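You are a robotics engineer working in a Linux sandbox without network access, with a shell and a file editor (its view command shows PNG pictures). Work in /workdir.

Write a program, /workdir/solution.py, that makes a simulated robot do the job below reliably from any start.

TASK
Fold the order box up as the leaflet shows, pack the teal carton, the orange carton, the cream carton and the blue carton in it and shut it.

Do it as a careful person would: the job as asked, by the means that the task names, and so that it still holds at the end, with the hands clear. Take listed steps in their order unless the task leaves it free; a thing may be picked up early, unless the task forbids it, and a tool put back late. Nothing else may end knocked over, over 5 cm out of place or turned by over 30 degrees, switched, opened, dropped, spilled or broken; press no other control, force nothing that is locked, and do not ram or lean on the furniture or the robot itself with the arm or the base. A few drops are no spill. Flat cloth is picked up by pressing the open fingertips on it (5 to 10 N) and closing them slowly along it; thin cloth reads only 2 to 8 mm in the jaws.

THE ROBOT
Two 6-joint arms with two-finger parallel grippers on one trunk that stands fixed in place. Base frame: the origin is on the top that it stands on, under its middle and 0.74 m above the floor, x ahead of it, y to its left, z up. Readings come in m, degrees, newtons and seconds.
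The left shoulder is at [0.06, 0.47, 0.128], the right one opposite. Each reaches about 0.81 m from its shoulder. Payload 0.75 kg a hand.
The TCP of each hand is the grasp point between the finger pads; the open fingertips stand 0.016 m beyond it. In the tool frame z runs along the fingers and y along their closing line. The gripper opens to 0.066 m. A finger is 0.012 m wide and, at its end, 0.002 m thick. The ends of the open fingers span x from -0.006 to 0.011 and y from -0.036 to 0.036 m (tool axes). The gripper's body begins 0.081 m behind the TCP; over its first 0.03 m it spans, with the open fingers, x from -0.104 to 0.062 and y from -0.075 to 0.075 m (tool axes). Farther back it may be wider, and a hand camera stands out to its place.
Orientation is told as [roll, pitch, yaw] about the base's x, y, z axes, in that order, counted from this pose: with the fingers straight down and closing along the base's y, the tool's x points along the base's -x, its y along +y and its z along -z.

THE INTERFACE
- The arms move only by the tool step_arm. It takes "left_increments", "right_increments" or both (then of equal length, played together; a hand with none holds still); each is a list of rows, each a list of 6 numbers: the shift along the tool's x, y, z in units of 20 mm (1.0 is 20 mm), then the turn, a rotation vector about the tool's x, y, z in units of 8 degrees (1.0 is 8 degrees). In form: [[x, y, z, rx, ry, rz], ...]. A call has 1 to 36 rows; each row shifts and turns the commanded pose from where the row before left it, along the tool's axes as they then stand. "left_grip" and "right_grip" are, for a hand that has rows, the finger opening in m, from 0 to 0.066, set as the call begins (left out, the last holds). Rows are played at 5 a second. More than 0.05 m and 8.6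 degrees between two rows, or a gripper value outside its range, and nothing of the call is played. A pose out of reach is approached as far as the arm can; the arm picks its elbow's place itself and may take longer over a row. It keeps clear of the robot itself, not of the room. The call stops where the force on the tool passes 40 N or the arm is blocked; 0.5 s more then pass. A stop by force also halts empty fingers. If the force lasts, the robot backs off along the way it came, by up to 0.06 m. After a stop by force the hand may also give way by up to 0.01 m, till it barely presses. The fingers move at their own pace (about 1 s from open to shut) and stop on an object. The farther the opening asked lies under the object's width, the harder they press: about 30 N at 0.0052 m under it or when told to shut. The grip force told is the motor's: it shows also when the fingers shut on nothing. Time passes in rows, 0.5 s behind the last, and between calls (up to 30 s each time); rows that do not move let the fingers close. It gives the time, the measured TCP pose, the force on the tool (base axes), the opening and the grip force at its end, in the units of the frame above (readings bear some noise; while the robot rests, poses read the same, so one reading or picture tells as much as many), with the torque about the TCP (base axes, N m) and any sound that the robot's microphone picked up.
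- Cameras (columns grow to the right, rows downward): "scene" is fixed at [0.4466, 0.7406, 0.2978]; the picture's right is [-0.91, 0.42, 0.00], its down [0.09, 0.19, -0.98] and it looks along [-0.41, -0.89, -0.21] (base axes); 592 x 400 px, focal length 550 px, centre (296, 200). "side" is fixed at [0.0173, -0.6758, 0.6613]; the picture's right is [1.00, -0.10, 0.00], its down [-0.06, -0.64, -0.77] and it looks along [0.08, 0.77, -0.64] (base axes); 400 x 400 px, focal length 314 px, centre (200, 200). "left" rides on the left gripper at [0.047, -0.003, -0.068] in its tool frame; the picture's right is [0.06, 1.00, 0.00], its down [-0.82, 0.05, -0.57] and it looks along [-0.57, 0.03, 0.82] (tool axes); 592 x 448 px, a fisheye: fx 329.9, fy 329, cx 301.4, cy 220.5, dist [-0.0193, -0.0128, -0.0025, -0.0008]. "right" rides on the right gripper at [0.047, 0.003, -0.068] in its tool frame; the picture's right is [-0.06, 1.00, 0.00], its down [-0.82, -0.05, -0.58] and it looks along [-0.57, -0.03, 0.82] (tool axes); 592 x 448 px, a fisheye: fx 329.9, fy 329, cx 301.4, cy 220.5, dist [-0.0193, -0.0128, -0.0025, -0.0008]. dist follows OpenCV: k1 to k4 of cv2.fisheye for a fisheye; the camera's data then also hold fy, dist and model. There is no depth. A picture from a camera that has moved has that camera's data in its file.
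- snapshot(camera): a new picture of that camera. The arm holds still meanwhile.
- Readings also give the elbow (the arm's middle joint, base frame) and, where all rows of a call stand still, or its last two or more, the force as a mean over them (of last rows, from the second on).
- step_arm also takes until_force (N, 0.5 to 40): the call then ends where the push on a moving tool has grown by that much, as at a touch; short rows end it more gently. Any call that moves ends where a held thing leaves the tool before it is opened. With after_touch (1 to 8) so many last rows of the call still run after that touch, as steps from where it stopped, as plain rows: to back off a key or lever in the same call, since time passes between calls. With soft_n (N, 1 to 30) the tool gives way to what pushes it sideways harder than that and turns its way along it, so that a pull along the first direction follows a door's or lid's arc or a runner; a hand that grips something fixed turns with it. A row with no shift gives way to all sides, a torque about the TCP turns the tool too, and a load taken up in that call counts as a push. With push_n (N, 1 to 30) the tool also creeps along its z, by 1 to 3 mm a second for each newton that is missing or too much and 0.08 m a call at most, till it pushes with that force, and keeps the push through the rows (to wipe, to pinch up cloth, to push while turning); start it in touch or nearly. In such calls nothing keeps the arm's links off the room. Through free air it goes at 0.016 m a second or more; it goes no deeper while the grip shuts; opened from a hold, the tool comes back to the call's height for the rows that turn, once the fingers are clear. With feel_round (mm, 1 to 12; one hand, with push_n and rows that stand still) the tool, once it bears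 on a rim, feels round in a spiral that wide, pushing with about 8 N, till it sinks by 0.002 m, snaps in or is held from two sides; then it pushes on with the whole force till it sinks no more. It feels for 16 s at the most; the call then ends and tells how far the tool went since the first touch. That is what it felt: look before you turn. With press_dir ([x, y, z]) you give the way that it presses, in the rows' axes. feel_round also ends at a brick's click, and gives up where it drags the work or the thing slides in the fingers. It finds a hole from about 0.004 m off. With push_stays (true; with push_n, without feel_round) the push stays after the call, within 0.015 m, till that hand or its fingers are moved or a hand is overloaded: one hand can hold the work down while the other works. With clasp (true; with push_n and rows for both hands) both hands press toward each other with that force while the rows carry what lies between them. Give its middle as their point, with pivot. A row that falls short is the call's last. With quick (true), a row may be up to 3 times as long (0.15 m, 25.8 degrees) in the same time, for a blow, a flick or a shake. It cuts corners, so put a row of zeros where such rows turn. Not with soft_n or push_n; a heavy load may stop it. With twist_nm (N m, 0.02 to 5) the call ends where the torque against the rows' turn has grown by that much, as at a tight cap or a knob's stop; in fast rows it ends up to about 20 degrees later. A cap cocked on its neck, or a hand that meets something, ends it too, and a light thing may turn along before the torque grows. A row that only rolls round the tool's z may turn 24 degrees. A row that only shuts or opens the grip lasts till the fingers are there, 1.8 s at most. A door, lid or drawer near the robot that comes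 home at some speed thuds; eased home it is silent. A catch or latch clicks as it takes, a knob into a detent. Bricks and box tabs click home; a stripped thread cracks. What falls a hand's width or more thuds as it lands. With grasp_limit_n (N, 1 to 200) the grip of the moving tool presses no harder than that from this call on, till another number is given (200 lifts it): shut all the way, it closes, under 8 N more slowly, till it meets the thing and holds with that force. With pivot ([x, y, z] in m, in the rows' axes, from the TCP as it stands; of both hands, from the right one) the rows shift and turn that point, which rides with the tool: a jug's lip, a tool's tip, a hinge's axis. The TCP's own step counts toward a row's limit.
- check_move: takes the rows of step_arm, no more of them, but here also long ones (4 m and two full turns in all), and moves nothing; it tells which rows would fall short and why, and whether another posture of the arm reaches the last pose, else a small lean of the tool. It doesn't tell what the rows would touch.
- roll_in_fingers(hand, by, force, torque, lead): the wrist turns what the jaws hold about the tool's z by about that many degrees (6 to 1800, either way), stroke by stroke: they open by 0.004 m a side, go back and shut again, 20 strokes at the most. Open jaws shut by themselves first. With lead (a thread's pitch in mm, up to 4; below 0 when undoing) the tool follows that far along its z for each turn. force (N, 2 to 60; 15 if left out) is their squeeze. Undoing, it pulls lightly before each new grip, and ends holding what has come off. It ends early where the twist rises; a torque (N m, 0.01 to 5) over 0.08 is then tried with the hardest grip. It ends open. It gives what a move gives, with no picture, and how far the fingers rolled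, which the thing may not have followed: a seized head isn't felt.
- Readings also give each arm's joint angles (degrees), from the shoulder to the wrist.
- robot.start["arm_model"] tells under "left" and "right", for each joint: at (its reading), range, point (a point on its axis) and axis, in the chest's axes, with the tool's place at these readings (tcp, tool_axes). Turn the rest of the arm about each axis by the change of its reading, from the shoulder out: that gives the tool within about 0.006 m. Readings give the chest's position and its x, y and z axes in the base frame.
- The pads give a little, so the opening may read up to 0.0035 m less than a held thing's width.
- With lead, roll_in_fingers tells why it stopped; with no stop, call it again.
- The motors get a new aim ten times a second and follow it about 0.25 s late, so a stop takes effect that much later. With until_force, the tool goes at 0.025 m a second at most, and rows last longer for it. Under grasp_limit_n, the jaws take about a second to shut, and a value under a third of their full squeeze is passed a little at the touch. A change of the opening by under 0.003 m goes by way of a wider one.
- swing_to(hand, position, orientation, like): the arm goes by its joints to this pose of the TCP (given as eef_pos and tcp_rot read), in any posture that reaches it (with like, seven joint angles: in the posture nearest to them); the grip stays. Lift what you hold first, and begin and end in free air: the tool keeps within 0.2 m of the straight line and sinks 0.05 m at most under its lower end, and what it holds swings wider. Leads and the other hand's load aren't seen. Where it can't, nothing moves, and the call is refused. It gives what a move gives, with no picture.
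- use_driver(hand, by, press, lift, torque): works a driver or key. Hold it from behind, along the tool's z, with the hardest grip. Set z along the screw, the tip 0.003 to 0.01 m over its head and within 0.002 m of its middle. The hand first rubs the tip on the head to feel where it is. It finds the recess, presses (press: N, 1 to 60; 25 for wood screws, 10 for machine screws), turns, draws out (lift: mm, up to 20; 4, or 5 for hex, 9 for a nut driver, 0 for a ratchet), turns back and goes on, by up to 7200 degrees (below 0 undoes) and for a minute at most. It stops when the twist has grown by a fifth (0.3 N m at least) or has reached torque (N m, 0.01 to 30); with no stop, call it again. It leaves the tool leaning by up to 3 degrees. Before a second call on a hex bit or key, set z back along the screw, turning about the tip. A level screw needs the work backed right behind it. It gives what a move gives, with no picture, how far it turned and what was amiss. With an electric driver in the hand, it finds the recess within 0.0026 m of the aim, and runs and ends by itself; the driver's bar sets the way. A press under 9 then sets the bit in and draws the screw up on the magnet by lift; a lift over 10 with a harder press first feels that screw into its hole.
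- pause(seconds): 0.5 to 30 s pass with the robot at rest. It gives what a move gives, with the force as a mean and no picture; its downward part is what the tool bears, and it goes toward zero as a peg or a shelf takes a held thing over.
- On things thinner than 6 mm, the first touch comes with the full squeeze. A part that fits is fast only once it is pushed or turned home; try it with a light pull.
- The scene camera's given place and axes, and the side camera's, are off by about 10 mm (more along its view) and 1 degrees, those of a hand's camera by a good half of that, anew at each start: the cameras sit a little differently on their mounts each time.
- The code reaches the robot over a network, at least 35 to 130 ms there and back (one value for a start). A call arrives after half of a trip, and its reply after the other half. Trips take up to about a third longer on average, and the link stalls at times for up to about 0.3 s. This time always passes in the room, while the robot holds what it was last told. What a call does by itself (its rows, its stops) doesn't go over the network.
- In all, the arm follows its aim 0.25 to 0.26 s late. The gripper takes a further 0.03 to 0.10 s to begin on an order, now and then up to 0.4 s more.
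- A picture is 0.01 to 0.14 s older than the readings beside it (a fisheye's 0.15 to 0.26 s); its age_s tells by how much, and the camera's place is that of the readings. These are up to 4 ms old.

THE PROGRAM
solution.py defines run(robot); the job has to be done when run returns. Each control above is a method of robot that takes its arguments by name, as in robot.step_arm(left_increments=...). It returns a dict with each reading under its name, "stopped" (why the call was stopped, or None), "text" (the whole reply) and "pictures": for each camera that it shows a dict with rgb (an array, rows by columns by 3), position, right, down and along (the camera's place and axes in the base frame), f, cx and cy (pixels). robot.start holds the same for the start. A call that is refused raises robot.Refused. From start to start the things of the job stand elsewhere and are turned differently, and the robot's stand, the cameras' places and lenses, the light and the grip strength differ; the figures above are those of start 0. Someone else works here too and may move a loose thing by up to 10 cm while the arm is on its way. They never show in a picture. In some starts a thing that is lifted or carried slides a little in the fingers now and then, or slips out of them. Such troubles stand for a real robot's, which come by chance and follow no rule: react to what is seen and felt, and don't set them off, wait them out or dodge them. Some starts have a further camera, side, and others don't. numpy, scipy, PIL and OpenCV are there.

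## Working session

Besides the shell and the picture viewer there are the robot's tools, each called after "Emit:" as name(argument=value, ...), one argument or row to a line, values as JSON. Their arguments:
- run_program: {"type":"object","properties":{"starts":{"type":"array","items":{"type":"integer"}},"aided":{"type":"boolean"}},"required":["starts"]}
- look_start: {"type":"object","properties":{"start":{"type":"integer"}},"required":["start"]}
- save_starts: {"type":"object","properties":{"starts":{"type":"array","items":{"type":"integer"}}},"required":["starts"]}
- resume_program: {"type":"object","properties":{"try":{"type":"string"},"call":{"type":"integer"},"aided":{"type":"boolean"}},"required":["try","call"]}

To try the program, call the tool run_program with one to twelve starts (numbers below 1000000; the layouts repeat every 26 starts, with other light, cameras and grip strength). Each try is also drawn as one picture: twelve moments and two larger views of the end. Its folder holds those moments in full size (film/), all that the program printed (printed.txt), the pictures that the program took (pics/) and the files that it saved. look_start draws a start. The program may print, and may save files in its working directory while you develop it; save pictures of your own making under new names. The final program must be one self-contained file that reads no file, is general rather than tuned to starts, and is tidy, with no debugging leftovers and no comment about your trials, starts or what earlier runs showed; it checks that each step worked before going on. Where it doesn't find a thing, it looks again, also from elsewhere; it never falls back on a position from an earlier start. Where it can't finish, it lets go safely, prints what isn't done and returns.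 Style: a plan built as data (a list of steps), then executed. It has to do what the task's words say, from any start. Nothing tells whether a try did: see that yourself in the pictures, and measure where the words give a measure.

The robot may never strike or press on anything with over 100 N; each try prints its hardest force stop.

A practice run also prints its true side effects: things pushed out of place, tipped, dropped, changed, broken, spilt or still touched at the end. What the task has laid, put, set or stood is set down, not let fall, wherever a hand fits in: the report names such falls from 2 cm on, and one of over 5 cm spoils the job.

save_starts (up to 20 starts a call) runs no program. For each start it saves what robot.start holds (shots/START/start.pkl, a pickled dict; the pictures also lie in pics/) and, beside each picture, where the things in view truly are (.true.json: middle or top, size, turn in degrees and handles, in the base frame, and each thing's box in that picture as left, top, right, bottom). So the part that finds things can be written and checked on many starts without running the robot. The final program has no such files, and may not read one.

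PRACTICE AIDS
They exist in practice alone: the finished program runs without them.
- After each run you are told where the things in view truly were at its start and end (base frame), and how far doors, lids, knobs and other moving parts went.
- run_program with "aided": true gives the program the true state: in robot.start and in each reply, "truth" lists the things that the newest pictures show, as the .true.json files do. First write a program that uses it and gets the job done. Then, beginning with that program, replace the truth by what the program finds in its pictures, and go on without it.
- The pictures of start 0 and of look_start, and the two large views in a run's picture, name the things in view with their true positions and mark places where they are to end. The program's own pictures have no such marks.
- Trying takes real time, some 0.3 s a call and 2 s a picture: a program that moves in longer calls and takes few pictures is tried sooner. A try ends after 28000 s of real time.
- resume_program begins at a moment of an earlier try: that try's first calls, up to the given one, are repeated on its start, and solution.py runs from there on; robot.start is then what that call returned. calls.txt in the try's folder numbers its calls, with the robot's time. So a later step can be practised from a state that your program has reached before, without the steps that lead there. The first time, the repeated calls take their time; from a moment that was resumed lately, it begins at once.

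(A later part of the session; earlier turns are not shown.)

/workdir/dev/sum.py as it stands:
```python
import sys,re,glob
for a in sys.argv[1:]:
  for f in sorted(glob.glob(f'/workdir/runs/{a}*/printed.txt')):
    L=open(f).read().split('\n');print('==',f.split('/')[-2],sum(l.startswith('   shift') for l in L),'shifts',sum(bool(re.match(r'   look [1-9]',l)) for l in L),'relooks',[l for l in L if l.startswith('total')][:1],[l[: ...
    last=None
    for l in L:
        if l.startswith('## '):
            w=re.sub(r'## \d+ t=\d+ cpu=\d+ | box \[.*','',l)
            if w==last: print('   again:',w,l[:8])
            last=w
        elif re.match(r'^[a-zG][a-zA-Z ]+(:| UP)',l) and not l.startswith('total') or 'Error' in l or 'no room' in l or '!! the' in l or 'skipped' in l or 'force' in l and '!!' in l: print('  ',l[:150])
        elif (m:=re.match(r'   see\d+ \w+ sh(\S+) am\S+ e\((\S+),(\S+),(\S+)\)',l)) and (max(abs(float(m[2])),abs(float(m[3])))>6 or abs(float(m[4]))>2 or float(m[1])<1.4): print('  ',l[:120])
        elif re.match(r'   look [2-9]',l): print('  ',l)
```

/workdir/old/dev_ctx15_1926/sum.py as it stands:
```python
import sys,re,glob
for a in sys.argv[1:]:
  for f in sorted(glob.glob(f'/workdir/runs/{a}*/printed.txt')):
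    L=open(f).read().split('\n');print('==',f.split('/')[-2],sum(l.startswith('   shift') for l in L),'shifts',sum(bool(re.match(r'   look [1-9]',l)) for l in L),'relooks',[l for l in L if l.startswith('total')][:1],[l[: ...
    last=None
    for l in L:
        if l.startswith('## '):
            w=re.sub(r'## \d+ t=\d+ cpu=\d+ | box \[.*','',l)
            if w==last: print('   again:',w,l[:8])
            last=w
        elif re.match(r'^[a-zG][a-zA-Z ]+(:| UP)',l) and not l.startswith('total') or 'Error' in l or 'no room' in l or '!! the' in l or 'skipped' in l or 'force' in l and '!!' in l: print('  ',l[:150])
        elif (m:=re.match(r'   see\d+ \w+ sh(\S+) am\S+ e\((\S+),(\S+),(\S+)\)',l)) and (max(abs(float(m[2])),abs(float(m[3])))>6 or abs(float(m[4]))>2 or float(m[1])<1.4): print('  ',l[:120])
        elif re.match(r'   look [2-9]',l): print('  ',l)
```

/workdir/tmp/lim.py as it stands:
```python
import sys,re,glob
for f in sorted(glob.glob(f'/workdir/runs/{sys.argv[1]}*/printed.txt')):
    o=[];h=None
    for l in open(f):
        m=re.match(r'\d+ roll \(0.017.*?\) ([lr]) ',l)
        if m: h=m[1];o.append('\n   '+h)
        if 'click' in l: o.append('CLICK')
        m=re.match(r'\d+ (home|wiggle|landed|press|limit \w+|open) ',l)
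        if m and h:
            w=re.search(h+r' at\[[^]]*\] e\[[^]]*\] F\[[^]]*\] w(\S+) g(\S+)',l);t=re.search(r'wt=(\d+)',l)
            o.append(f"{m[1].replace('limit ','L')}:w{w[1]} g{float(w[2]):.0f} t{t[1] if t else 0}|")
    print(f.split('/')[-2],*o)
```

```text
truly, at the start (base frame, m): order box middle [0.188, 0.041, 0.002], turned -106.0 degrees; teal carton middle [0.083, -0.164, 0.014], turned -94.0 degrees; order box inside top [0.19, 0.04, 0.003], turned -106.0 degrees; orange carton middle [0.074, -0.243, 0.013], turned -100.0 degrees; cream carton middle [0.175, -0.175, 0.013], turned -100.0 degrees; blue carton middle [0.166, -0.254, 0.014], turned -94.0 degrees; picking tray middle [0.126, -0.209, 0.006], turned -97.0 degrees; order box right lid wing middle [0.34, -0.118, 0.002], turned to 0.0 degrees (shut 90.0, open 0.0); order box right back ear middle [0.246, -0.101, 0.002], turned to 0.0 degrees (shut 90.0, open 0.0); order box left back ear middle [0.313, 0.13, 0.002], turned to 0.0 degrees (shut 90.0, open 0.0); order box left side middle [0.222, 0.157, 0.002], turned to 0.0 degrees (shut 90.0, open 0.0); order box left lid wing middle [0.401, 0.094, 0.002], turned to 0.0 degrees (shut 90.0, open 0.0); order box right side middle [0.155, -0.075, 0.002], turned to 0.0 degrees (shut 90.0, open 0.0); order box left front ear middle [0.128, 0.183, 0.002], turned to -0.0 degrees (shut 90.0, open 0.0)
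truly, at the end (base frame, m): order box middle [0.333, -0.056, 0.002], turned 8.0 degrees; teal carton middle [0.301, -0.085, 0.013], turned -83.0 degrees; order box inside top [0.333, -0.054, 0.003], turned 8.0 degrees; cream carton middle [0.364, -0.012, 0.012], turned -82.0 degrees; blue carton middle [0.291, -0.024, 0.013], turned 98.0 degrees; picking tray middle [0.126, -0.209, 0.006], turned -97.0 degrees; order box left front ear middle [0.276, -0.133, 0.026], turned to 89.6 degrees (shut 90.0, open 0.0); order box wall top middle [0.343, -0.124, 0.05], turned to 80.4 degrees (shut 90.0, open 0.0); order box front wall middle [0.343, -0.127, 0.026], turned to 89.5 degrees (shut 90.0, open 0.0); order box inner wall middle [0.342, -0.12, 0.027], turned to 98.7 degrees (shut 90.0, open 0.0); order box lid flap middle [0.342, -0.116, 0.025], turned to 85.6 degrees (shut 90.0, open 0.0); order box right front ear middle [0.41, -0.114, 0.026], turned to 89.6 degrees (shut 90.0, open 0.0); order box left side middle [0.238, -0.069, 0.026], turned to 89.8 degrees (shut 90.0, open 0.0); order box left lid wing middle [0.242, -0.064, 0.029], turned to 90.6 degrees (shut 90.0, open 0.0); order box lid middle [0.333, -0.049, 0.047], turned to 94.2 degrees (shut 90.0, open 0.0); order box right lid wing middle [0.424, -0.039, 0.029], turned to 91.1 degrees (shut 90.0, open 0.0)
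truly, parts that move: order box right lid wing turns from 90 (shut) to 0 (open) degrees: 0 at the start, 0 to 154.4 on the way, 91.1 at the end; order box right back ear turns from 90 (shut) to 0 (open) degrees: 0 at the start, -44.1 to 144.8 on the way, 89.4 at the end; order box left back ear turns from 90 (shut) to 0 (open) degrees: 0 at the start, -43.9 to 153.9 on the way, 89.4 at the end; order box left side turns from 90 (shut) to 0 (open) degrees: 0 at the start, 0 to 150.5 on the way, 89.8 at the end; order box left lid wing turns from 90 (shut) to 0 (open) degrees: 0 at the start, 0 to 154.2 on the way, 90.6 at the end; order box right side turns from 90 (shut) to 0 (open) degrees: 0 at the start, 0 to 150.6 on the way, 89.5 at the end; order box left front ear turns from 90 (shut) to 0 (open) degrees: -0 at the start, -43.9 to 158.9 on the way, 89.6 at the end; order box front wall turns from 90 (shut) to 0 (open) degrees: -0 at the start, -0.2 to 90.6 on the way, 89.5 at the end
                                                                                                                                                                                                                                                                                                                                                                                                                                                                                                                                                                                                                                                                                                                                                                                                                                                                                                                                                                                                                                                                                                                                                                                                                                                                                                                                                                                                                                                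                                                                                                                                                                                                                                                                                                                                                                                                                                                                                                                                                                                                                                                                                                                                                                                                                                                                                                                                                                                                                                                                                                                                                  .

start 215: the program ran to its end; ended at 872 s after 529 calls; force stops 0; side effects: none; picture: runs/064_start215/film.png
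truly, at the start (base frame, m): order box middle [0.135, 0.042, 0.002], turned -90.0 degrees; teal carton middle [0.071, -0.201, 0.014], turned -93.0 degrees; order box inside top [0.136, 0.042, 0.003], turned -90.0 degrees; orange carton middle [0.062, -0.281, 0.013], turned -99.0 degrees; cream carton middle [0.163, -0.212, 0.013], turned -99.0 degrees; blue carton middle [0.154, -0.291, 0.014], turned -93.0 degrees; picking tray middle [0.114, -0.247, 0.006], turned -96.0 degrees; order box left lid wing middle [0.324, 0.151, 0.002], turned to 0.0 degrees (shut 90.0, open 0.0); order box right back ear middle [0.229, -0.079, 0.002], turned to 0.0 degrees (shut 90.0, open 0.0); order box right lid wing middle [0.323, -0.07, 0.002], turned to 0.0 degrees (shut 90.0, open 0.0); order box leaflet middle [0.588, 0.142, 0.133], turned -80.0 degrees; order box left back ear middle [0.231, 0.162, 0.002], turned to 0.0 degrees (shut 90.0, open 0.0); order box right side middle [0.134, -0.079, 0.002], turned to 0.0 degrees (shut 90.0, open 0.0); order box left side middle [0.135, 0.162, 0.002], turned to 0.0 degrees (shut 90.0, open 0.0)
truly, at the end (base frame, m): order box middle [0.355, -0.079, 0.002], turned 61.0 degrees; teal carton middle [0.36, -0.124, 0.013], turned -29.0 degrees; order box inside top [0.354, -0.078, 0.003], turned 61.0 degrees; orange carton middle [0.392, -0.06, 0.012], turned -29.0 degrees; cream carton middle [0.338, -0.026, 0.012], turned 151.0 degrees; blue carton middle [0.302, -0.093, 0.013], turned 151.0 degrees; order box left side middle [0.308, -0.163, 0.026], turned to 89.3 degrees (shut 90.0, open 0.0); order box left lid wing middle [0.307, -0.157, 0.031], turned to 90.6 degrees (shut 90.0, open 0.0); picking tray middle [0.114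, -0.247, 0.006], turned -96.0 degrees; order box left front ear middle [0.382, -0.171, 0.026], turned to 89.6 degrees (shut 90.0, open 0.0); order box left back ear middle [0.261, -0.106, 0.026], turned to 89.4 degrees (shut 90.0, open 0.0); order box wall top middle [0.415, -0.112, 0.05], turned to 87.5 degrees (shut 90.0, open 0.0); order box lid flap middle [0.408, -0.108, 0.029], turned to 86.7 degrees (shut 90.0, open 0.0); order box front wall middle [0.418, -0.114, 0.026], turned to 89.4 degrees (shut 90.0, open 0.0); order box inner wall middle [0.412, -0.11, 0.026], turned to 91.6 degrees (shut 90.0, open 0.0); order box lid middle [0.349, -0.075, 0.049], turned to 92.9 degrees (shut 90.0, open 0.0)
truly, parts that move: order box left lid wing turns from 90 (shut) to 0 (open) degrees: 0 at the start, 0 to 155.1 on the way, 90.6 at the end; order box right back ear turns from 90 (shut) to 0 (open) degrees: 0 at the start, -54 to 156.4 on the way, 89.4 at the end; order box right lid wing turns from 90 (shut) to 0 (open) degrees: 0 at the start, 0 to 151.4 on the way, 88.5 at the end; order box left back ear turns from 90 (shut) to 0 (open) degrees: 0 at the start, -56.5 to 157.7 on the way, 89.4 at the end; order box right side turns from 90 (shut) to 0 (open) degrees: 0 at the start, 0 to 153.2 on the way, 89.2 at the end; order box left side turns from 90 (shut) to 0 (open) degrees: 0 at the start, 0 to 154 on the way, 89.3 at the end; order box left front ear turns from 90 (shut) to 0 (open) degrees: -0 at the start, -56.6 to 159.9 on the way, 89.6 at the end; order box back wall turns from 90 (shut) to 0 (open) degrees: -0 at the start, -0.7 to 90.5 on the way, 87.4 at the end
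                                                                                                                                                                                                                                                                                                                                                                                                                                                                                                                                                                                                                                                                                                                                                                                                                                                                                                                                                                                                                                                                                                                                                                                                                                                                                                                                                                                                                                                                                                                                                                                                                                                                                                                                                                                                                                                                                                                                                                                                                                                                                                                                                                                                                                                                                                                                                                                                                                                                                                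                                                                                                  .

start 217: the program ran to its end; ended at 857 s after 511 calls; force stops 0; side effects: none; picture: runs/064_start217/film.png
truly, at the start (base frame, m): order box middle [0.136, 0.029, 0.002], turned -89.0 degrees; teal carton middle [0.064, -0.19, 0.014], turned -104.0 degrees; order box inside top [0.137, 0.029, 0.003], turned -89.0 degrees; orange carton middle [0.041, -0.267, 0.013], turned -110.0 degrees; cream carton middle [0.154, -0.217, 0.013], turned -110.0 degrees; blue carton middle [0.131, -0.293, 0.014], turned -104.0 degrees; picking tray middle [0.099, -0.242, 0.006], turned -107.0 degrees; order box left lid wing middle [0.323, 0.143, 0.002], turned to 0.0 degrees (shut 90.0, open 0.0); order box right lid wing middle [0.327, -0.077, 0.002], turned to 0.0 degrees (shut 90.0, open 0.0); order box left back ear middle [0.228, 0.152, 0.002], turned to 0.0 degrees (shut 90.0, open 0.0); order box right back ear middle [0.233, -0.089, 0.002], turned to 0.0 degrees (shut 90.0, open 0.0)
truly, at the end (base frame, m): order box middle [0.183, -0.063, 0.002], turned -38.0 degrees; teal carton middle [0.137, -0.06, 0.013], turned -128.0 degrees; order box inside top [0.184, -0.061, 0.003], turned -38.0 degrees; orange carton middle [0.197, -0.102, 0.012], turned -128.0 degrees; cream carton middle [0.236, -0.054, 0.012], turned -127.0 degrees; blue carton middle [0.178, -0.009, 0.013], turned 52.0 degrees; picking tray middle [0.099, -0.242, 0.006], turned -107.0 degrees; order box right side middle [0.259, -0.122, 0.026], turned to 89.4 degrees (shut 90.0, open 0.0); order box right lid wing middle [0.257, -0.115, 0.03], turned to 91.4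 degrees (shut 90.0, open 0.0); order box wall top middle [0.14, -0.117, 0.05], turned to 89.3 degrees (shut 90.0, open 0.0); order box front wall middle [0.138, -0.119, 0.026], turned to 89.4 degrees (shut 90.0, open 0.0); order box inner wall middle [0.143, -0.114, 0.026], turned to 89.8 degrees (shut 90.0, open 0.0); order box lid flap middle [0.145, -0.11, 0.027], turned to 85.8 degrees (shut 90.0, open 0.0); order box lid middle [0.187, -0.057, 0.048], turned to 93.9 degrees (shut 90.0, open 0.0); order box right back ear middle [0.28, -0.051, 0.026], turned to 89.4 degrees (shut 90.0, open 0.0); order box left front ear middle [0.087, -0.075, 0.026], turned to 89.6 degrees (shut 90.0, open 0.0)
truly, parts that move: order box left lid wing turns from 90 (shut) to 0 (open) degrees: 0 at the start, 0 to 155.6 on the way, 91.4 at the end; order box right lid wing turns from 90 (shut) to 0 (open) degrees: 0 at the start, 0 to 157.2 on the way, 91.4 at the end; order box left back ear turns from 90 (shut) to 0 (open) degrees: 0 at the start, -57.1 to 156.7 on the way, 89.4 at the end; order box right back ear turns from 90 (shut) to 0 (open) degrees: 0 at the start, -59.6 to 158.2 on the way, 89.4 at the end; order box left side turns from 90 (shut) to 0 (open) degrees: 0 at the start, 0 to 154.2 on the way, 90 at the end; order box right side turns from 90 (shut) to 0 (open) degrees: 0 at the start, 0 to 154.9 on the way, 89.4 at the end; order box left front ear turns from 90 (shut) to 0 (open) degrees: -0 at the start, -57.2 to 160.8 on the way, 89.6 at the end; order box back wall turns from 90 (shut) to 0 (open) degrees: -0 at the start, -1.8 to 90.5 on the way, 87.4 at the end
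                                                                                                                                                                                                                                                                                                                                                                                                                                                                                                                                                                                                                                                                                                                                                                                                                                                                                                                                                                                                                                                                                                                                                                                                                                                                                                                                                                                                                                                                                                                                                                                                                                                                                                                                                                                                                                                                                                                                                                                                                                                                                                                                                                                                                                                                                                                                                                                                                                                                                                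                                                                                                  .
```

```bash
cd /workdir; python3 dev/sum.py 064; python3 tmp/lim.py 064
```

```text
== 064_start15 7 shifts 15 relooks ['total 86 flsu:5 '] ['## 801 t=1342 cpu=378 END box ']
   again: crease the back wall ## 335 t
   again: crease the back wall ## 383 t
   again: crease the back wall ## 425 t
      see428 glance sh1.27 am39 e(0.8,0.7,0.4)
   again: crease the back wall ## 473 t
   again: crease the back wall ## 521 t
      see647 glance sh0.91 am74 e(2.5,0.1,0.4) front:90/49
      see667 glance sh1.17 am70 e(1.4,0.7,0.2) front:90/49
      see713 glance sh1.15 am86 e(1.3,-0.4,0.4) front:90/49
   shut the lid: the flap does not go in
      look 2 [ 83.7    1.46 201.76] True False
      look 3 [151.31   1.59 271.77] True False
      see763 glance sh0.91 am60 e(1.2,1.5,0.1) front:90/42
   again: shut the lid ## 791 t
== 064_start208 9 shifts 6 relooks ['total 158 '] ['## 607 t=1040 cpu=153 END box ']
      see337 glance sh1.38 am63 e(-0.7,-0.2,-0.2)
== 064_start210 4 shifts 1 relooks ['total 76 flsu:20 '] ['## 514 t=858 cpu=202 END box [']
== 064_start213 7 shifts 1 relooks ['total 557 '] ['## 551 t=912 cpu=142 END box [']
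== 064_start214 2 shifts 1 relooks ['total 67 flsu:16 '] ['## 483 t=797 cpu=190 END box [']
== 064_start215 3 shifts 4 relooks ['total 75 flsu:20 '] ['## 529 t=872 cpu=208 END box [']
== 064_start217 3 shifts 2 relooks ['total 101 flsu:20 '] ['## 511 t=857 cpu=196 END box [']
== 064_start22 4 shifts 5 relooks ['total 524 '] ['## 558 t=959 cpu=189 END box [']
== 064_start24 4 shifts 1 relooks ['total 117 flsu:10 '] ['## 498 t=829 cpu=180 END box [']
== 064_start29 3 shifts 1 relooks ['total 77 flsu:10 frsu:9 '] ['## 493 t=868 cpu=198 END box [']
== 064_start37 2 shifts 0 relooks ['total 65 flsu:20 frsu:12 '] ['## 480 t=810 cpu=197 END box [']
== 064_start38 6 shifts 6 relooks ['total 129 flsu:9 '] ['## 610 t=1003 cpu=159 END box ']
     !! 51 ['stopped in row 12 (right hand): the force on the tool passed its limit at 47 N (the readings are from after the stop); the commanded pose is
   fold the left side up: a move was cut short: stopped in row 12 (right hand): the force on the tool passed its limit at 47 N (the readings are from aft
   again: fold the left side up ## 85 t=
   pack the orange carton: the left arm did not arrive: stopped (left hand): the held thing left the tool; the commanded pose is now the measured one
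   again: pack the orange carton ## 537 t
064_start15 
   r home:w11.8 g29 t41| wiggle:w9.1 g21 t51| landed:w8.4 g14 t58| CLICK press:w8.7 g16 t80| L10:w9.1 g10 t82| L6:w9.1 g6 t84| open:w54.7 g0 t88|
064_start208 
   r home:w8.9 g23 t53| landed:w8.2 g20 t59| press:w8.2 g21 t61| L10:w8.2 g21 t61| L6:w8.2 g21 t61| Lx:w10.6 g6 t69| press:w8.4 g23 t68| L10:w8.4 g23 t69| L6:w8.4 g22 t69| CLICK Lx:w9.4 g2 t86| open:w55.0 g0 t89|
064_start210 
   r home:w12.5 g33 t34| wiggle:w10.4 g33 t43| landed:w10.1 g15 t49| press:w8.7 g15 t74| CLICK L10:w8.9 g10 t81| L6:w9.1 g8 t83| open:w54.5 g0 t88|
064_start213 
   r home:w9.6 g26 t51| landed:w8.5 g14 t59| press:w8.5 g14 t61| L10:w8.5 g11 t64| CLICK L6:w8.9 g7 t80| open:w54.8 g0 t85|
064_start214 
   r home:w10.4 g28 t48| landed:w8.4 g14 t59| press:w8.7 g15 t69| CLICK L10:w9.0 g11 t81| L6:w9.0 g8 t82| open:w54.6 g0 t85|
064_start215 
   r home:w9.2 g24 t52| landed:w8.4 g15 t59| press:w8.4 g15 t62| L10:w8.8 g11 t71| CLICK L6:w9.0 g7 t81| open:w55.0 g0 t86|
064_start217 
   r home:w11.8 g33 t40| wiggle:w9.2 g26 t51| landed:w8.4 g14 t59| press:w8.4 g14 t62| CLICK L10:w8.7 g12 t80| L6:w9.0 g7 t80| open:w54.3 g0 t87|
064_start22 
   l home:w10.9 g27 t46| wiggle:w8.2 g31 t56| landed:w8.2 g17 t59| press:w8.3 g17 t61| CLICK L10:w8.9 g11 t80| L6:w9.1 g7 t81| open:w55.4 g0 t85|
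064_start24 
   r home:w10.4 g23 t48| landed:w8.5 g14 t59| press:w8.6 g14 t70| CLICK L10:w8.8 g11 t80| L6:w9.1 g7 t81| open:w54.3 g0 t85|
064_start29 
   r home:w10.9 g33 t44| wiggle:w8.6 g27 t54| landed:w8.2 g16 t59| press:w8.2 g16 t63| CLICK L10:w9.0 g9 t81| L6:w9.0 g7 t83| open:w55.4 g0 t89|
064_start37 
   r home:w10.7 g29 t45| wiggle:w8.4 g24 t55| landed:w8.4 g15 t59| press:w8.7 g16 t73| CLICK L10:w9.0 g10 t81| L6:w9.0 g7 t85| open:w54.8 g0 t88|
064_start38 
   r home:w8.1 g27 t58| landed:w8.4 g18 t60| press:w8.4 g17 t63| CLICK L10:w8.8 g11 t80| L6:w9.0 g8 t80| open:w54.3 g0 t88|
```

```bash
cd /workdir; cat dev/cut.sh; awk '/roll the inner wall into its slots box/{f=1} f{print} /fold the flap up box/{exit}' runs/064_start15/printed.txt | sed -E 's/ (lbe|lfe|rbe|rfe|ls|rs|llw|rlw|lf)=-?[0-9]+\??//g' | cut -c1-235 | head -90
```

```text
#!/bin/bash
# cut.sh RUN from to [dropkeys]
awk -v a="$2" -v b="$3" '$0~a{f=1} f{print} f&&$0~b&&n++>0{exit} f{n++}' /workdir/runs/$1/printed.txt | grep -v "^STATE" | sed -E "s/box \[[^]]*\] //; s/ (${4:-rs|ls|lbe|rbe|rfe|lfe})=[-0-9?]+//g; s/ t0//; s/  +/ /g; s/ t=[0-9]+ cpu=[0-9]+//" | cut -c1-${W:-170}
## 261 t=472 cpu=180 roll the inner wall into its slots box [0.242, 0.026, 0.002] 9.0 t0 fw=89 wt=88 iw=91?
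STATE 261
   shift [239.  26.] 9 -> [360. -80.] 60 6
   use room 20 r c0 [-97 -20  28] z[ 0.  0. -1.] x[ 0. -1.  0.] q5 56
   see264 glance sh2.07 am78 e(1.0,0.8,0.2)
   look 0 [64.34  2.1  63.35] True True
   see271 look sh2.10 am63 e(2.0,-0.6,0.2)
   use room 20 r c1 [-96 -20  28] z[ 0.   0.3 -1. ] x[-0.   1.   0.3] q5 63 || l c3 [15 88  3] z[-0.  -0.3 -1. ] x[-0.  -1.   0.3] q5 54
   see274 glance sh2.11 am55 e(1.1,-0.5,0.1)
   see280 glance sh1.61 am33 e(-0.2,0.2,0.1)
   see283 glance sh1.64 am32 e(-0.6,0.1,0.0)
286 tip 2 l at[16 89  6] e[-1.8  0.6  1.9] F[ 3  2 26] w0.0 g21.4 | r at[-96  -9  55] e[ 0.4 -1.9 -1.9] F[13 -6 -5] w1.9 g30.0 box [0.361, -0.082, 0.024] 59.0 t14 fw=89 wt=86 iw=93 bw=8 l=6
287 tip 3 l at[15 90 10] e[-2.3  1.6  5.5] F[ 2  3 30] w0.0 g20.7 | r at[-97   2  74] e[-0.3 -8.3 -1.5] F[13 -7 -6] w1.9 g30.1 box [0.356, -0.08, 0.041] 59.0 t23 fw=89 wt=82 iw=97 bw=9 l=14
288 tip 8 l at[15 91 10] e[-2.8  3.1  5.3] F[-2  1 33] w0.0 g21.3 | r at[-99   5  74] e[-2.5 -4.8 -1.2] F[ 5 -9 -6] w1.9 g29.7 box [0.353, -0.081, 0.041] 58.0 t23 fw=90 wt=81 iw=98 bw=9 l=14
289 tip 10 l at[15 92  9] e[-2.7  3.6  5. ] F[-2  0 33] w0.0 g21.7 | r at[-99   6  74] e[-2.7 -4.1 -1.3] F[  4 -10  -6] w1.9 g29.9 box [0.353, -0.081, 0.041] 58.0 t23 fw=90 wt=81 iw=98 bw=9 l=14
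291 back l at[15 90  4] e[-2.9  1.9 -0.4] F[-3 -5 24] w0.0 g21.3 | r at[-99  -9  44] e[-3.   3.8 -3.9] F[-9  6 -6] w1.9 g29.8 box [0.359, -0.084, 0.013] 58.0 t9 fw=90 wt=80 iw=99 bw=9 l=1
   look 0 [73.54  1.91 83.51] True False
   look 1 [141.77   2.   144.99] True False
   see303 look sh2.00 am145 e(0.9,0.2,0.3)
## 303 t=534 cpu=183 crease the back wall box [0.36, -0.084, 0.002] 58.0 t0 fw=90? wt=80? iw=99?
   use room 20 r c1 [-96 -20  28] z[ 0.   0.3 -1. ] x[-0.   1.   0.3] q5 62 || l c3 [15 88  3] z[-0.  -0.3 -1. ] x[-0.  -1.   0.3] q5 54
   see306 glance sh2.13 am56 e(1.5,0.1,0.3)
   see312 glance sh1.62 am36 e(1.0,1.1,0.5)
   see315 glance sh1.62 am37 e(0.3,0.6,0.2)
318 tip 2 l at[16 88  6] e[-0.6  0.1  1.4] F[-1  0 25] w0.0 g22.6 | r at[-96  -9  55] e[ 0.2 -2.7 -1.9] F[12 -5 -4] w1.9 g30.5 box [0.357, -0.084, 0.023] 58.0 t14 fw=90 wt=80 iw=99 bw=10 l=5
319 tip 3 l at[16 90  9] e[-1.4  1.8  4.9] F[-1  2 31] w0.0 g22.5 | r at[-98   2  74] e[-1.2 -8.3 -1.5] F[ 2 -7 -8] w1.9 g29.6 box [0.352, -0.082, 0.04] 57.0 t23 fw=90 wt=80 iw=99 bw=10 l=13
320 tip 8 l at[15 90  9] e[-1.5  2.4  5.3] F[ 0  2 31] w0.0 g22.1 | r at[-99   4  74] e[-2.1 -6.4 -1. ] F[-5 -9 -9] w1.9 g30.0 box [0.35, -0.082, 0.04] 57.0 t23 fw=90 wt=79 iw=100 bw=10 l=13
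321 tip 12 l at[15 91  9] e[-1.4  2.7  5.3] F[ 0  2 31] w0.0 g22.2 | r at[-99   5  74] e[-2.1 -5.5 -0.8] F[ -1 -11  -6] w1.9 g30.0 box [0.35, -0.082, 0.04] 56.0 t23 fw=90 wt=79 iw=100 bw=10 l=13
323 back l at[15 90  4] e[-1.8  1.7 -0.3] F[-1 -3 22] w0.0 g22.3 | r at[-99 -10  42] e[-2.6  2.1 -5.1] F[-12   5  -4] w1.9 g30.2 box [0.355, -0.086, 0.011] 56.0 t8 fw=90 wt=79 iw=100 bw=8
   look 0 [69.86  1.87 83.87] True False
   look 1 [139.41   1.98 145.35] True False
   see335 look sh1.98 am145 e(1.4,-0.3,0.7)
## 335 t=578 cpu=185 crease the back wall box [0.356, -0.086, 0.002] 56.0 t0 fw=90? wt=79 iw=100?
   shift [353. -86.] 57 -> [ 320. -100.] 50 2
   use room 20 r c0 [-96 -20  28] z[-0.  0. -1.] x[0. 1. 0.] q5 56
   see338 glance sh1.56 am33 e(0.8,0.5,1.0)
   look 0 [19.53  1.53 38.54] True True
   look 1 [ 99.05   1.93 108.93] True True
   see351 look sh1.93 am109 e(2.2,-0.2,0.4)
   use room 20 r c1 [-96 -20  28] z[ 0.   0.3 -1. ] x[-0.   1.   0.3] q5 57 || l c3 [15 88  3] z[-0.  -0.3 -1. ] x[-0.  -1.   0.3] q5 52
   see354 glance sh2.11 am56 e(1.6,-0.7,0.3)
   see360 glance sh1.65 am36 e(0.2,1.1,0.4)
   see363 glance sh1.49 am44 e(1.6,0.7,0.4)
366 tip 2 l at[14 86  5] e[-0.5 -0.9  1.1] F[ 0  0 26] w0.0 g23.0 | r at[-97 -11  55] e[-0.4 -3.9 -2.1] F[ 0 -5 -9] w1.9 g29.7 box [0.321, -0.1, 0.022] 50.0 t14 fw=90 wt=79 iw=100 bw=11 l=3
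367 tip 4 l at[14 87  9] e[-0.7  0.1  4.7] F[ 3  2 30] w0.0 g23.4 | r at[-97   0  74] e[ -0.5 -10.2  -1. ] F[-11 -13  -3] w1.9 g29.8 box [0.317, -0.097, 0.04] 50.0 t23 fw=90 wt=78 iw=101 bw=11 l=12
368 tip 11 l at[14 88  9] e[-1.1  1.1  4.5] F[ 2  4 30] w0.0 g23.0 | r at[-97   2  74] e[-0.9 -8.6 -0.8] F[ -9 -15   0] w1.9 g29.6 box [0.315, -0.097, 0.04] 49.0 t23 fw=90 wt=77 iw=102 bw=12 l=12
369 tip 12 l at[14 89  9] e[-1.1  1.4  4.9] F[ 1  3 32] w0.0 g23.7 | r at[-98   3  74] e[-1.6 -7.2 -1. ] F[-12 -16   0] w1.9 g30.0 box [0.314, -0.097, 0.039] 49.0 t23 fw=90 wt=77 iw=102 bw=12 l=12
371 back l at[13 89  4] e[-1.2  1.4 -0.6] F[ 0 -2 23] w0.0 g23.4 | r at[-100  -10   44] e[-3.4  2.7 -3.1] F[1 2 3] w1.9 g30.0 box [0.318, -0.101, 0.012] 49.0 t8 fw=90 wt=76 iw=102 bw=8 l=1
   look 0 [76.29  1.93 86.17] True False
   look 1 [146.03   1.98 153.27] True False
   see383 look sh1.98 am153 e(0.9,-0.2,-0.2)
## 383 t=642 cpu=189 crease the back wall box [0.319, -0.102, 0.002] 49.0 t0 fw=90? wt=76 iw=102
   shift [ 316. -102.] 49 -> [ 340. -100.] 20 3
   use room 20 r c0 [-96 -20  28] z[-0.  0. -1.] x[0. 1. 0.] q5 57
   see386 glance sh1.53 am40 e(1.6,0.4,-0.3)
   look 0 [21.34  1.79 27.92] True True
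   see393 look sh1.79 am28 e(0.9,2.1,0.2)
   use room 20 r c2 [-96 -20  28] z[ 0.   0.5 -0.9] x[-0.   0.9  0.5] q5 43 || l c1 [ 0 88  3] z[ 0.1 -0.2 -1. ] x[-0.9 -0.5 -0. ] q5 52
   see396 glance sh2.05 am40 e(1.6,0.4,0.2)
   see402 glance sh1.90 am33 e(3.2,1.0,0.5)
   see405 glance sh1.74 am39 e(3.7,1.3,0.6)
408 tip 2 l at[-1 87  4] e[ 0.5 -0.5  1. ] F[-1  1 25] w0.0 g22.3 | r at[-98 -10  53] e[-1.7 -3.8 -3.8] F[-10 -11  -5] w1.9 g29.6 box [0.344, -0.098, 0.021] 20.0 t15 fw=90 wt=76 iw=103 bw=12 l=2
409 tip 4 l at[-1 87  8] e[0.5 0.  5.4] F[ 0  6 30] w0.0 g22.1 | r at[-98  -2  71] e[ -1.4 -12.1  -4.3] F[-15 -21  -2] w1.9 g29.8 box [0.343, -0.095, 0.037] 20.0 t23 fw=90 wt=75 iw=104 bw=13 l=10
410 tip 12 l at[-1 89  8] e[0.4 1.4 5.3] F[ 0  5 31] w0.0 g21.5 | r at[-99   1  71] e[-2.4 -9.1 -4. ] F[-17 -27  -2] w1.9 g30.1 box [0.341, -0.094, 0.037] 19.0 t23 fw=90 wt=74 iw=105 bw=14 l=9
411 tip 12 l at[-1 89  8] e[0.4 2.1 5.2] F[ 0  5 31] w0.0 g22.1 | r at[-100    2   71] e[-3.3 -7.9 -4.5] F[-18 -28  -3] w1.9 g29.8 box [0.34, -0.093, 0.037] 19.0 t23 fw=90 wt=73 iw=106 bw=14 l=9
413 back l at[-1 89  3] e[ 0.8  2.  -0.1] F[ 0  1 25] w0.0 g22.1 | r at[-100  -11   43] e[-3.5  1.5 -4.9] F[ 8  8 -8] w2.3 g30.0 box [0.342, -0.098, 0.011] 19.0 t8 fw=90 wt=72 iw=106 bw=8
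   look 0 [50.97  1.88 63.7 ] True False
   look 1 [131.66   2.06 129.48] True False
   see425 look sh2.06 am129 e(0.3,0.7,-0.0)
## 425 t=698 cpu=192 crease the back wall box [0.343, -0.099, 0.002] 19.0 t0 fw=90 wt=72 iw=106
   shift [339. -99.] 19 -> [360. -80.] 40 2
   use room 20 r c0 [-96 -20  28] z[-0.  0. -1.] x[0. 1. 0.] q5 58
   see428 glance sh1.27 am39 e(0.8,0.7,0.4)
   look 0 [18.58  1.52 38.36] True True
   look 1 [77.21  1.9  88.6 ] True True
   see441 look sh1.90 am89 e(2.6,1.0,0.4)
   use room 19 r c1 [-96 -20  28] z[ 0.   0.3 -1. ] x[ 0.  -1.  -0.3] q5 57 || l c3 [15 88  3] z[-0.  -0.3 -1. ] x[-1.  0. -0.] q5 48
   see444 glance sh1.97 am37 e(1.7,-0.0,0.3)
   see450 glance sh1.98 am64 e(1.8,0.3,0.3)
   see453 glance sh1.98 am64 e(2.0,0.4,0.3)
456 tip 2 l at[16 86  3] e[ 1.3 -1.3  0. ] F[ 1  0 23] w0.0 g23.6 | r at[-97  -8  56] e[-0.5 -1.6 -1.3] F[-9 -6 -5] w1.9 g30.0 box [0.36, -0.077, 0.023] 40.0 t17 fw=90 wt=72 iw=106 bw=16 l=1
457 tip 2 l at[16 87  7] e[ 1.5 -0.8  4.2] F[ 0  5 30] w0.0 g23.2 | r at[-97   1  73] e[-0.4 -9.3 -1.9] F[-10 -11  -4] w1.9 g30.1 box [0.357, -0.073, 0.039] 40.0 t25 fw=90 wt=72 iw=107 bw=17 l=8
458 tip 8 l at[16 88  7] e[1.  0.5 3.9] F[ 1  5 27] w0.0 g24.0 | r at[-98   4  73] e[-2.  -6.  -1.9] F[-14 -16  -5] w1.9 g30.5 box [0.355, -0.073, 0.038] 39.0 t25 fw=90 wt=72 iw=107 bw=17 l=8
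459 tip 12 l at[16 89  6] e[0.9 1.5 3.5] F[ 0  6 28] w0.0 g23.4 | r at[-100    7   73] e[-3.5 -3.2 -2.5] F[-15 -17  -3] w1.9 g29.6 box [0.353, -0.073, 0.038] 38.0 t25 fw=90 wt=72 iw=107 bw=18 l=7
461 back l at[16 89  3] e[ 0.9  1.3 -0.4] F[ 0  2 23] w0.0 g23.6 | r at[-100  -10   42] e[-3.7  2.5 -5.8] F[11  5 -7] w1.9 g30.0 box [0.357, -0.078, 0.01] 38.0 t7 fw=90 wt=72 iw=107 bw=7
   look 0 [73.68  2.05 78.91] True False
   look 1 [135.46   2.04 141.28] True False
   see473 look sh2.04 am141 e(1.9,0.6,0.5)
## 473 t=763 cpu=196 crease the back wall box [0.357, -0.079, 0.002] 38.0 t0 fw=90? wt=72 iw=107? bw=4
   shift [354. -78.] 38 -> [360. -40.] 70 3
```

```bash
cd /workdir; grep -n "fw=\(4\|5\)[0-9] " runs/064_start15/printed.txt | sed -n 1,30p | cut -c1-60,150-330; grep -n "^## " runs/064_start15/printed.txt | sed -E 's/ (lbe|lfe|rbe|rfe|llw|rlw|lf)=-?[0-9]+\??//g' | cut -c1-200;  grep -n "^## " runs/064_start214/printed.txt | sed -E 's/ (lbe|lfe|rbe|rfe|llw|rlw|lf)=-?[0-9]+\??//g' | cut -c1-200
```

```text
302:620 raised l at[ -2   4 181] e[-2.2  4.3  1.9] F[11 12 -.049, 0.002] 68.0 t0 lbe=90 ls=90 llw=90 lfe=89 rlw=92? rbe=80? rs=90? fw=49 wt=48 iw=72 bw=90 rfe=88? l=21 lf=59
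315:649 set r at[-36 -26  14] e[ 0.4 -2.2  3.9] F[-4  1  7]  rs=88 fw=49 wt=48 iw=72 bw=43 rfe=87 l=8? lf=59?
317:## 652 t=1030 cpu=213 pack the teal carton box [0.365, -bw=43 rfe=87 l=8? lf=59?
326:669 set r at[ 38 -25  11] e[0.2 0.5 1.7] F[2 0 4] w39.1  fw=49 wt=48 iw=72 bw=43 rfe=87 l=8? lf=59?
328:## 672 t=1058 cpu=216 pack the orange carton box [0.365,2 bw=43 rfe=87 l=8? lf=59?
337:688 set r at[38 40 11] e[1.1 1.9 1.5] F[1 0 4] w35.3 g16=49 wt=48? iw=72 bw=43 rfe=87 l=8 lf=59?
348:707 set r at[-37  37  12] e[ 0.  -2.3  1.2] F[ 2 -1  2]  rs=88 fw=49 wt=48 iw=72 bw=43 rfe=87? l=8 lf=59?
350:## 710 t=1111 cpu=221 pack the blue carton box [0.365, -bw=43 rfe=87? l=8 lf=59?
354:717 push l at[ -2  78 146] e[-2.3  3.9 -1.1] F[ 9  8 -2]48, 0.002] 68.0 t0 lbe=89? ls=90 llw=90 lfe=89 rlw=92 rbe=85? rs=89? fw=47 wt=52 iw=71 bw=43? rfe=86 l=12 lf=59
355:718 push l at[-2  1 97] e[-2.2  3.6 -4.9] F[10  9  1] w0 0.002] 68.0 t0 lbe=89? ls=90? llw=90 lfe=89 rlw=92 rbe=85? rs=89? fw=47 wt=52 iw=71 bw=90 rfe=87 l=56 lf=59
356:719 ready l at[-2  1 96] e[-2.2  3.7 -5.4] F[8 8 0] w0.0, 0.002] 68.0 t0 lbe=89? ls=90? llw=90 lfe=89 rlw=92 rbe=85? rs=89? fw=45 wt=52 iw=71 bw=90 rfe=87 l=57 lf=59
357:720 ready l at[-3 -4 89] e[-2.5  4.7 -7.2] F[11 11 -1] w048, 0.002] 68.0 t0 lbe=89? ls=90? llw=90 lfe=89 rlw=92 rbe=85? rs=89? fw=45 wt=52 iw=71 bw=90 rfe=87 l=63 lf=59
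358:721 tuck l at[-2 -5 89] e[-2.5  4.3 -7.1] F[ 9 12  1] w0 0.002] 68.0 t0 lbe=89? ls=90? llw=90 lfe=89 rlw=92 rbe=85? rs=89? fw=45 wt=52 iw=71 bw=90 rfe=87 l=63 lf=90
359:722 tuck l at[-2 -4 89] e[-2.5  4.5 -7.1] F[ 9 10  1] w0 0.002] 68.0 t0 lbe=89? ls=90? llw=90 lfe=89 rlw=92 rbe=85? rs=89? fw=45 wt=52 iw=71 bw=90 rfe=87 l=64 lf=103
360:723 tuck l at[-5 -7 78] e[-5.1  8.3 -2.9] F[ 9 14  8] w0 0.002] 67.0 t0 lbe=89? ls=90? llw=90 lfe=89 rlw=92 rbe=85? rs=89? fw=45 wt=52 iw=72 bw=89 rfe=87 l=72 lf=97
361:724 push 6.9 l at[-6 -8 78] e[-5.6  6.8  1. ] F[-1  4 15049, 0.002] 67.0 t0 lbe=89? ls=90? llw=90 lfe=89 rlw=92 rbe=85? rs=89? fw=45 wt=51 iw=73 bw=90 rfe=87 l=71 lf=97
362:725 push 7.0 l at[-6 -9 78] e[-5.6  6.3  5.1] F[-1  5 17049, 0.002] 67.0 t0 lbe=89? ls=90? llw=90 lfe=88 rlw=92 rbe=85? rs=89? fw=45 wt=51 iw=73 bw=90 rfe=87 l=71 lf=97
363:726 push 6.5 l at[-6 -9 77] e[-5.6  6.2  8.6] F[ 1  6 19049, 0.002] 67.0 t0 lbe=89? ls=90? llw=90 lfe=88 rlw=92 rbe=85? rs=89? fw=45 wt=51 iw=73 bw=91 rfe=87 l=71 lf=96
364:727 push 6.5 l at[ -6 -10  77] e[-5.8  5.6 12.5] F[ 1  8-0.05, 0.002] 67.0 t0 lbe=89? ls=90? llw=90 lfe=89 rlw=92 rbe=85? rs=89? fw=45 wt=51 iw=73 bw=91 rfe=88 l=71 lf=96
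365:728 tuck l at[-2 -5 88] e[-2.3  4.  -8.7] F[-2 -2 -5] w0002] 67.0 t0 lbe=89? ls=90? llw=90 lfe=89 rlw=92 rbe=85? rs=89? fw=45 wt=51 iw=73 bw=85 rfe=88 l=74 lf=89
366:729 tuck l at[ -2 -11  82] e[-1.6  4.6  1.6] F[12 15  9] 0.002] 67.0 t0 lbe=89? ls=90? llw=90 lfe=89 rlw=91 rbe=85? rs=89? fw=45 wt=51 iw=74 bw=90 rfe=88 l=71 lf=96
367:730 push 11.3 l at[ -3 -12  82] e[-2.6  3.3  5.4] F[ 4  .044, 0.002] 68.0 t0 lbe=89? ls=90? llw=90 lfe=89 rlw=91 rbe=85? rs=89? fw=45 wt=50 iw=74 bw=91 rfe=88 l=71 lf=96
368:731 push 11.4 l at[ -3 -13  82] e[-2.8  2.7  9.5] F[ 1  .044, 0.002] 68.0 t0 lbe=89? ls=90? llw=90 lfe=89 rlw=91 rbe=85? rs=89? fw=45 wt=50 iw=74 bw=91 rfe=88 l=71 lf=95
369:732 tuck l at[ 1 -6 88] e[ 1.3  3.3 -8.1] F[-11 -11  -2]43, 0.002] 68.0 t0 lbe=89? ls=90? llw=90 lfe=89 rlw=91 rbe=85? rs=89? fw=45 wt=50 iw=74 bw=85 rfe=88 l=76 lf=90
370:733 tuck l at[  0 -11  82] e[-0.5  3.8  1.5] F[12 15 11] 0.002] 68.0 t0 lbe=89? ls=90? llw=90 lfe=89 rlw=91 rbe=85? rs=89? fw=45 wt=50 iw=74 bw=90 rfe=88 l=71 lf=96
371:734 push 11.7 l at[ -2 -12  83] e[-1.8  2.8  5.8] F[ 1  .045, 0.002] 68.0 t0 lbe=89? ls=90? llw=90 lfe=89 rlw=91 rbe=85? rs=89? fw=45 wt=50 iw=75 bw=91 rfe=88 l=71 lf=96
372:735 push 11.5 l at[ -2 -13  82] e[-2.1  2.3  9.6] F[ 7 1.046, 0.002] 68.0 t0 lbe=89? ls=90? llw=90 lfe=89 rlw=91 rbe=85? rs=89? fw=45 wt=50 iw=75 bw=91 rfe=88 l=71 lf=96
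382:767 push l at[ -1  19 122] e[-0.8  1.9 -0.6] F[10  9 -1]0.045, 0.002] 68.0 t0 lbe=89? ls=91? llw=90 lfe=88 rlw=91 rbe=88? rs=91? fw=40 wt=53 iw=73 bw=74 rfe=87 l=58 lf=48
383:768 push l at[ 1  0 96] e[ 1.   2.3 -5.9] F[ 9 10  1] w045, 0.002] 68.0 t0 lbe=89? ls=91? llw=90 lfe=88 rlw=89 rbe=88? rs=91? fw=40 wt=53 iw=73 bw=83 rfe=87 l=66 lf=48
384:769 ready l at[ 1  0 95] e[ 0.8  2.2 -6.5] F[8 9 0] w0.0, 0.002] 68.0 t0 lbe=89? ls=91? llw=90 lfe=88 rlw=89 rbe=88? rs=91? fw=41 wt=52 iw=73 bw=83 rfe=87 l=67 lf=48
6:## 34 t=40 cpu=13 survey box [0.189, 0.057, 0.002] -104.0 t0 
33:## 79 t=146 cpu=157 fold the left side up box [0.166, 0.041, 0.002] -91.0 t0 ls=92
48:## 105 t=202 cpu=160 fold the right side up box [0.166, 0.043, 0.002] -90.0 t0 ls=92 rs=90
61:## 133 t=251 cpu=161 turn the right front ear in box [0.244, 0.022, 0.002] 10.0 t0 ls=91 rs=88
69:## 152 t=286 cpu=163 turn the right back ear in box [0.244, 0.021, 0.002] 10.0 t0 ls=91 rs=89
77:## 171 t=322 cpu=166 turn the left back ear in box [0.244, 0.021, 0.002] 10.0 t0 ls=88 rs=89
85:## 188 t=350 cpu=167 turn the left front ear in box [0.239, 0.02, 0.002] 9.0 t0 ls=88 rs=89?
100:## 215 t=403 cpu=169 bend the front wall up box [0.243, 0.026, 0.002] 9.0 t0 ls=88 rs=88 fw=31 wt=3 iw=53
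128:## 261 t=472 cpu=180 roll the inner wall into its slots box [0.242, 0.026, 0.002] 9.0 t0 ls=89? rs=89? fw=89 wt=88 iw=91?
147:## 303 t=534 cpu=183 crease the back wall box [0.36, -0.084, 0.002] 58.0 t0 ls=90 rs=89? fw=90? wt=80? iw=99?
160:## 335 t=578 cpu=185 crease the back wall box [0.356, -0.086, 0.002] 56.0 t0 ls=90 rs=88? fw=90? wt=79 iw=100?
179:## 383 t=642 cpu=189 crease the back wall box [0.319, -0.102, 0.002] 49.0 t0 ls=91 rs=88? fw=90? wt=76 iw=102
197:## 425 t=698 cpu=192 crease the back wall box [0.343, -0.099, 0.002] 19.0 t0 ls=91 rs=88? fw=90 wt=72 iw=106
216:## 473 t=763 cpu=196 crease the back wall box [0.357, -0.079, 0.002] 38.0 t0 ls=91 rs=88? fw=90? wt=72 iw=107? bw=4
235:## 521 t=827 cpu=200 crease the back wall box [0.359, -0.041, 0.002] 68.0 t0 ls=91 rs=88 fw=52? wt=47? iw=69? bw=8
256:## 551 t=869 cpu=203 fold the flap up box [0.36, -0.043, 0.002] 67.0 t0 ls=91 rs=88 fw=52? wt=47? iw=69 bw=9
276:## 580 t=915 cpu=205 fold the left wing up box [0.361, -0.04, 0.002] 67.0 t0 ls=91 rs=87 fw=52? wt=47? iw=69? bw=10
297:## 608 t=957 cpu=206 fold the right wing up box [0.361, -0.046, 0.002] 67.0 t0 ls=91 rs=87 fw=52? wt=47? iw=69 bw=10
306:## 633 t=1003 cpu=210 raise the lid box [0.365, -0.049, 0.002] 68.0 t0 ls=90 rs=88 fw=49? wt=48? iw=72? bw=43 l=8
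317:## 652 t=1030 cpu=213 pack the teal carton box [0.365, -0.048, 0.002] 68.0 t0 ls=90 rs=88 fw=49 wt=48 iw=72 bw=43 l=8?
328:## 672 t=1058 cpu=216 pack the orange carton box [0.365, -0.048, 0.002] 68.0 t0 ls=90 rs=88 fw=49 wt=48 iw=72 bw=43 l=8?
339:## 691 t=1085 cpu=219 pack the cream carton box [0.365, -0.048, 0.002] 68.0 t0 ls=90 rs=88 fw=49? wt=48? iw=72 bw=43 l=8
350:## 710 t=1111 cpu=221 pack the blue carton box [0.365, -0.048, 0.002] 68.0 t0 ls=90 rs=88? fw=49 wt=48 iw=72 bw=43 l=8
379:## 760 t=1227 cpu=354 shut the lid box [0.352, -0.046, 0.002] 68.0 t0 ls=91 rs=90 fw=42? wt=50? iw=75? bw=50 l=47
397:## 791 t=1310 cpu=378 shut the lid box [0.346, -0.044, 0.002] 68.0 t0 ls=91 rs=91 fw=41? wt=49? iw=73? bw=87 l=93
399:## 801 t=1342 cpu=378 END box [0.346, -0.044, 0.002] 68.0 t0 ls=91 rs=91? fw=41? wt=49 iw=73 bw=87? l=93
6:## 34 t=39 cpu=14 survey box [0.188, 0.041, 0.002] -106.0 t0 
26:## 60 t=122 cpu=154 fold the left side up box [0.189, 0.039, 0.002] -107.0 t0 ls=89
46:## 95 t=184 cpu=156 fold the right side up box [0.235, 0.104, 0.002] -121.0 t0 ls=88 rs=89
54:## 113 t=214 cpu=157 turn the right front ear in box [0.234, 0.103, 0.002] -121.0 t0 ls=88? rs=88
62:## 130 t=242 cpu=158 turn the right back ear in box [0.233, 0.103, 0.002] -121.0 t0 ls=88 rs=86 fw=1?
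70:## 149 t=276 cpu=159 turn the left back ear in box [0.233, 0.105, 0.002] -121.0 t0 ls=87 rs=85 fw=1?
78:## 169 t=309 cpu=160 turn the left front ear in box [0.234, 0.108, 0.002] -123.0 t0 ls=88 rs=85? bw=-1 l=1
98:## 209 t=385 cpu=163 bend the front wall up box [0.333, -0.054, 0.002] 9.0 t0 ls=88 rs=86 fw=30 wt=5 iw=53
125:## 254 t=453 cpu=170 roll the inner wall into its slots box [0.332, -0.051, 0.002] 9.0 t0 ls=89? rs=89? fw=89 wt=85 iw=94
136:## 277 t=488 cpu=171 crease the back wall box [0.332, -0.051, 0.002] 9.0 t0 ls=90 rs=89 fw=90 wt=81 iw=98 bw=12
157:## 305 t=525 cpu=172 fold the flap up box [0.331, -0.053, 0.002] 8.0 t0 ls=90 rs=89 fw=90? wt=81? iw=98 bw=11
178:## 335 t=572 cpu=174 fold the left wing up box [0.335, -0.053, 0.002] 7.0 t0 ls=90 rs=89 fw=90? wt=80? iw=98 bw=11
198:## 362 t=614 cpu=175 fold the right wing up box [0.332, -0.055, 0.002] 8.0 t0 ls=90 rs=89 fw=90? wt=80? iw=99? bw=11
206:## 377 t=641 cpu=176 raise the lid box [0.333, -0.055, 0.002] 8.0 t0 ls=90 rs=89 fw=90 wt=80 iw=99 bw=44 l=23?
217:## 395 t=668 cpu=180 pack the teal carton box [0.333, -0.055, 0.002] 8.0 t0 ls=90 rs=89? fw=90 wt=80 iw=99 bw=44 l=9
228:## 413 t=693 cpu=183 pack the orange carton box [0.333, -0.055, 0.002] 8.0 t0 ls=90? rs=89 fw=90 wt=80 iw=99 bw=44 l=9
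239:## 432 t=719 cpu=186 pack the cream carton box [0.333, -0.055, 0.002] 8.0 t0 ls=90? rs=89 fw=90 wt=80 iw=99 bw=44 l=9
250:## 450 t=744 cpu=188 pack the blue carton box [0.333, -0.055, 0.002] 8.0 t0 ls=90 rs=89? fw=90 wt=80 iw=99 bw=44 l=9
269:## 473 t=782 cpu=189 shut the lid box [0.333, -0.056, 0.002] 8.0 t0 ls=90? rs=89? fw=90 wt=80 iw=99 bw=88 l=94
271:## 483 t=797 cpu=190 END box [0.333, -0.056, 0.002] 8.0 t0 ls=90 rs=90? fw=90 wt=80 iw=99 bw=88? l=94
```

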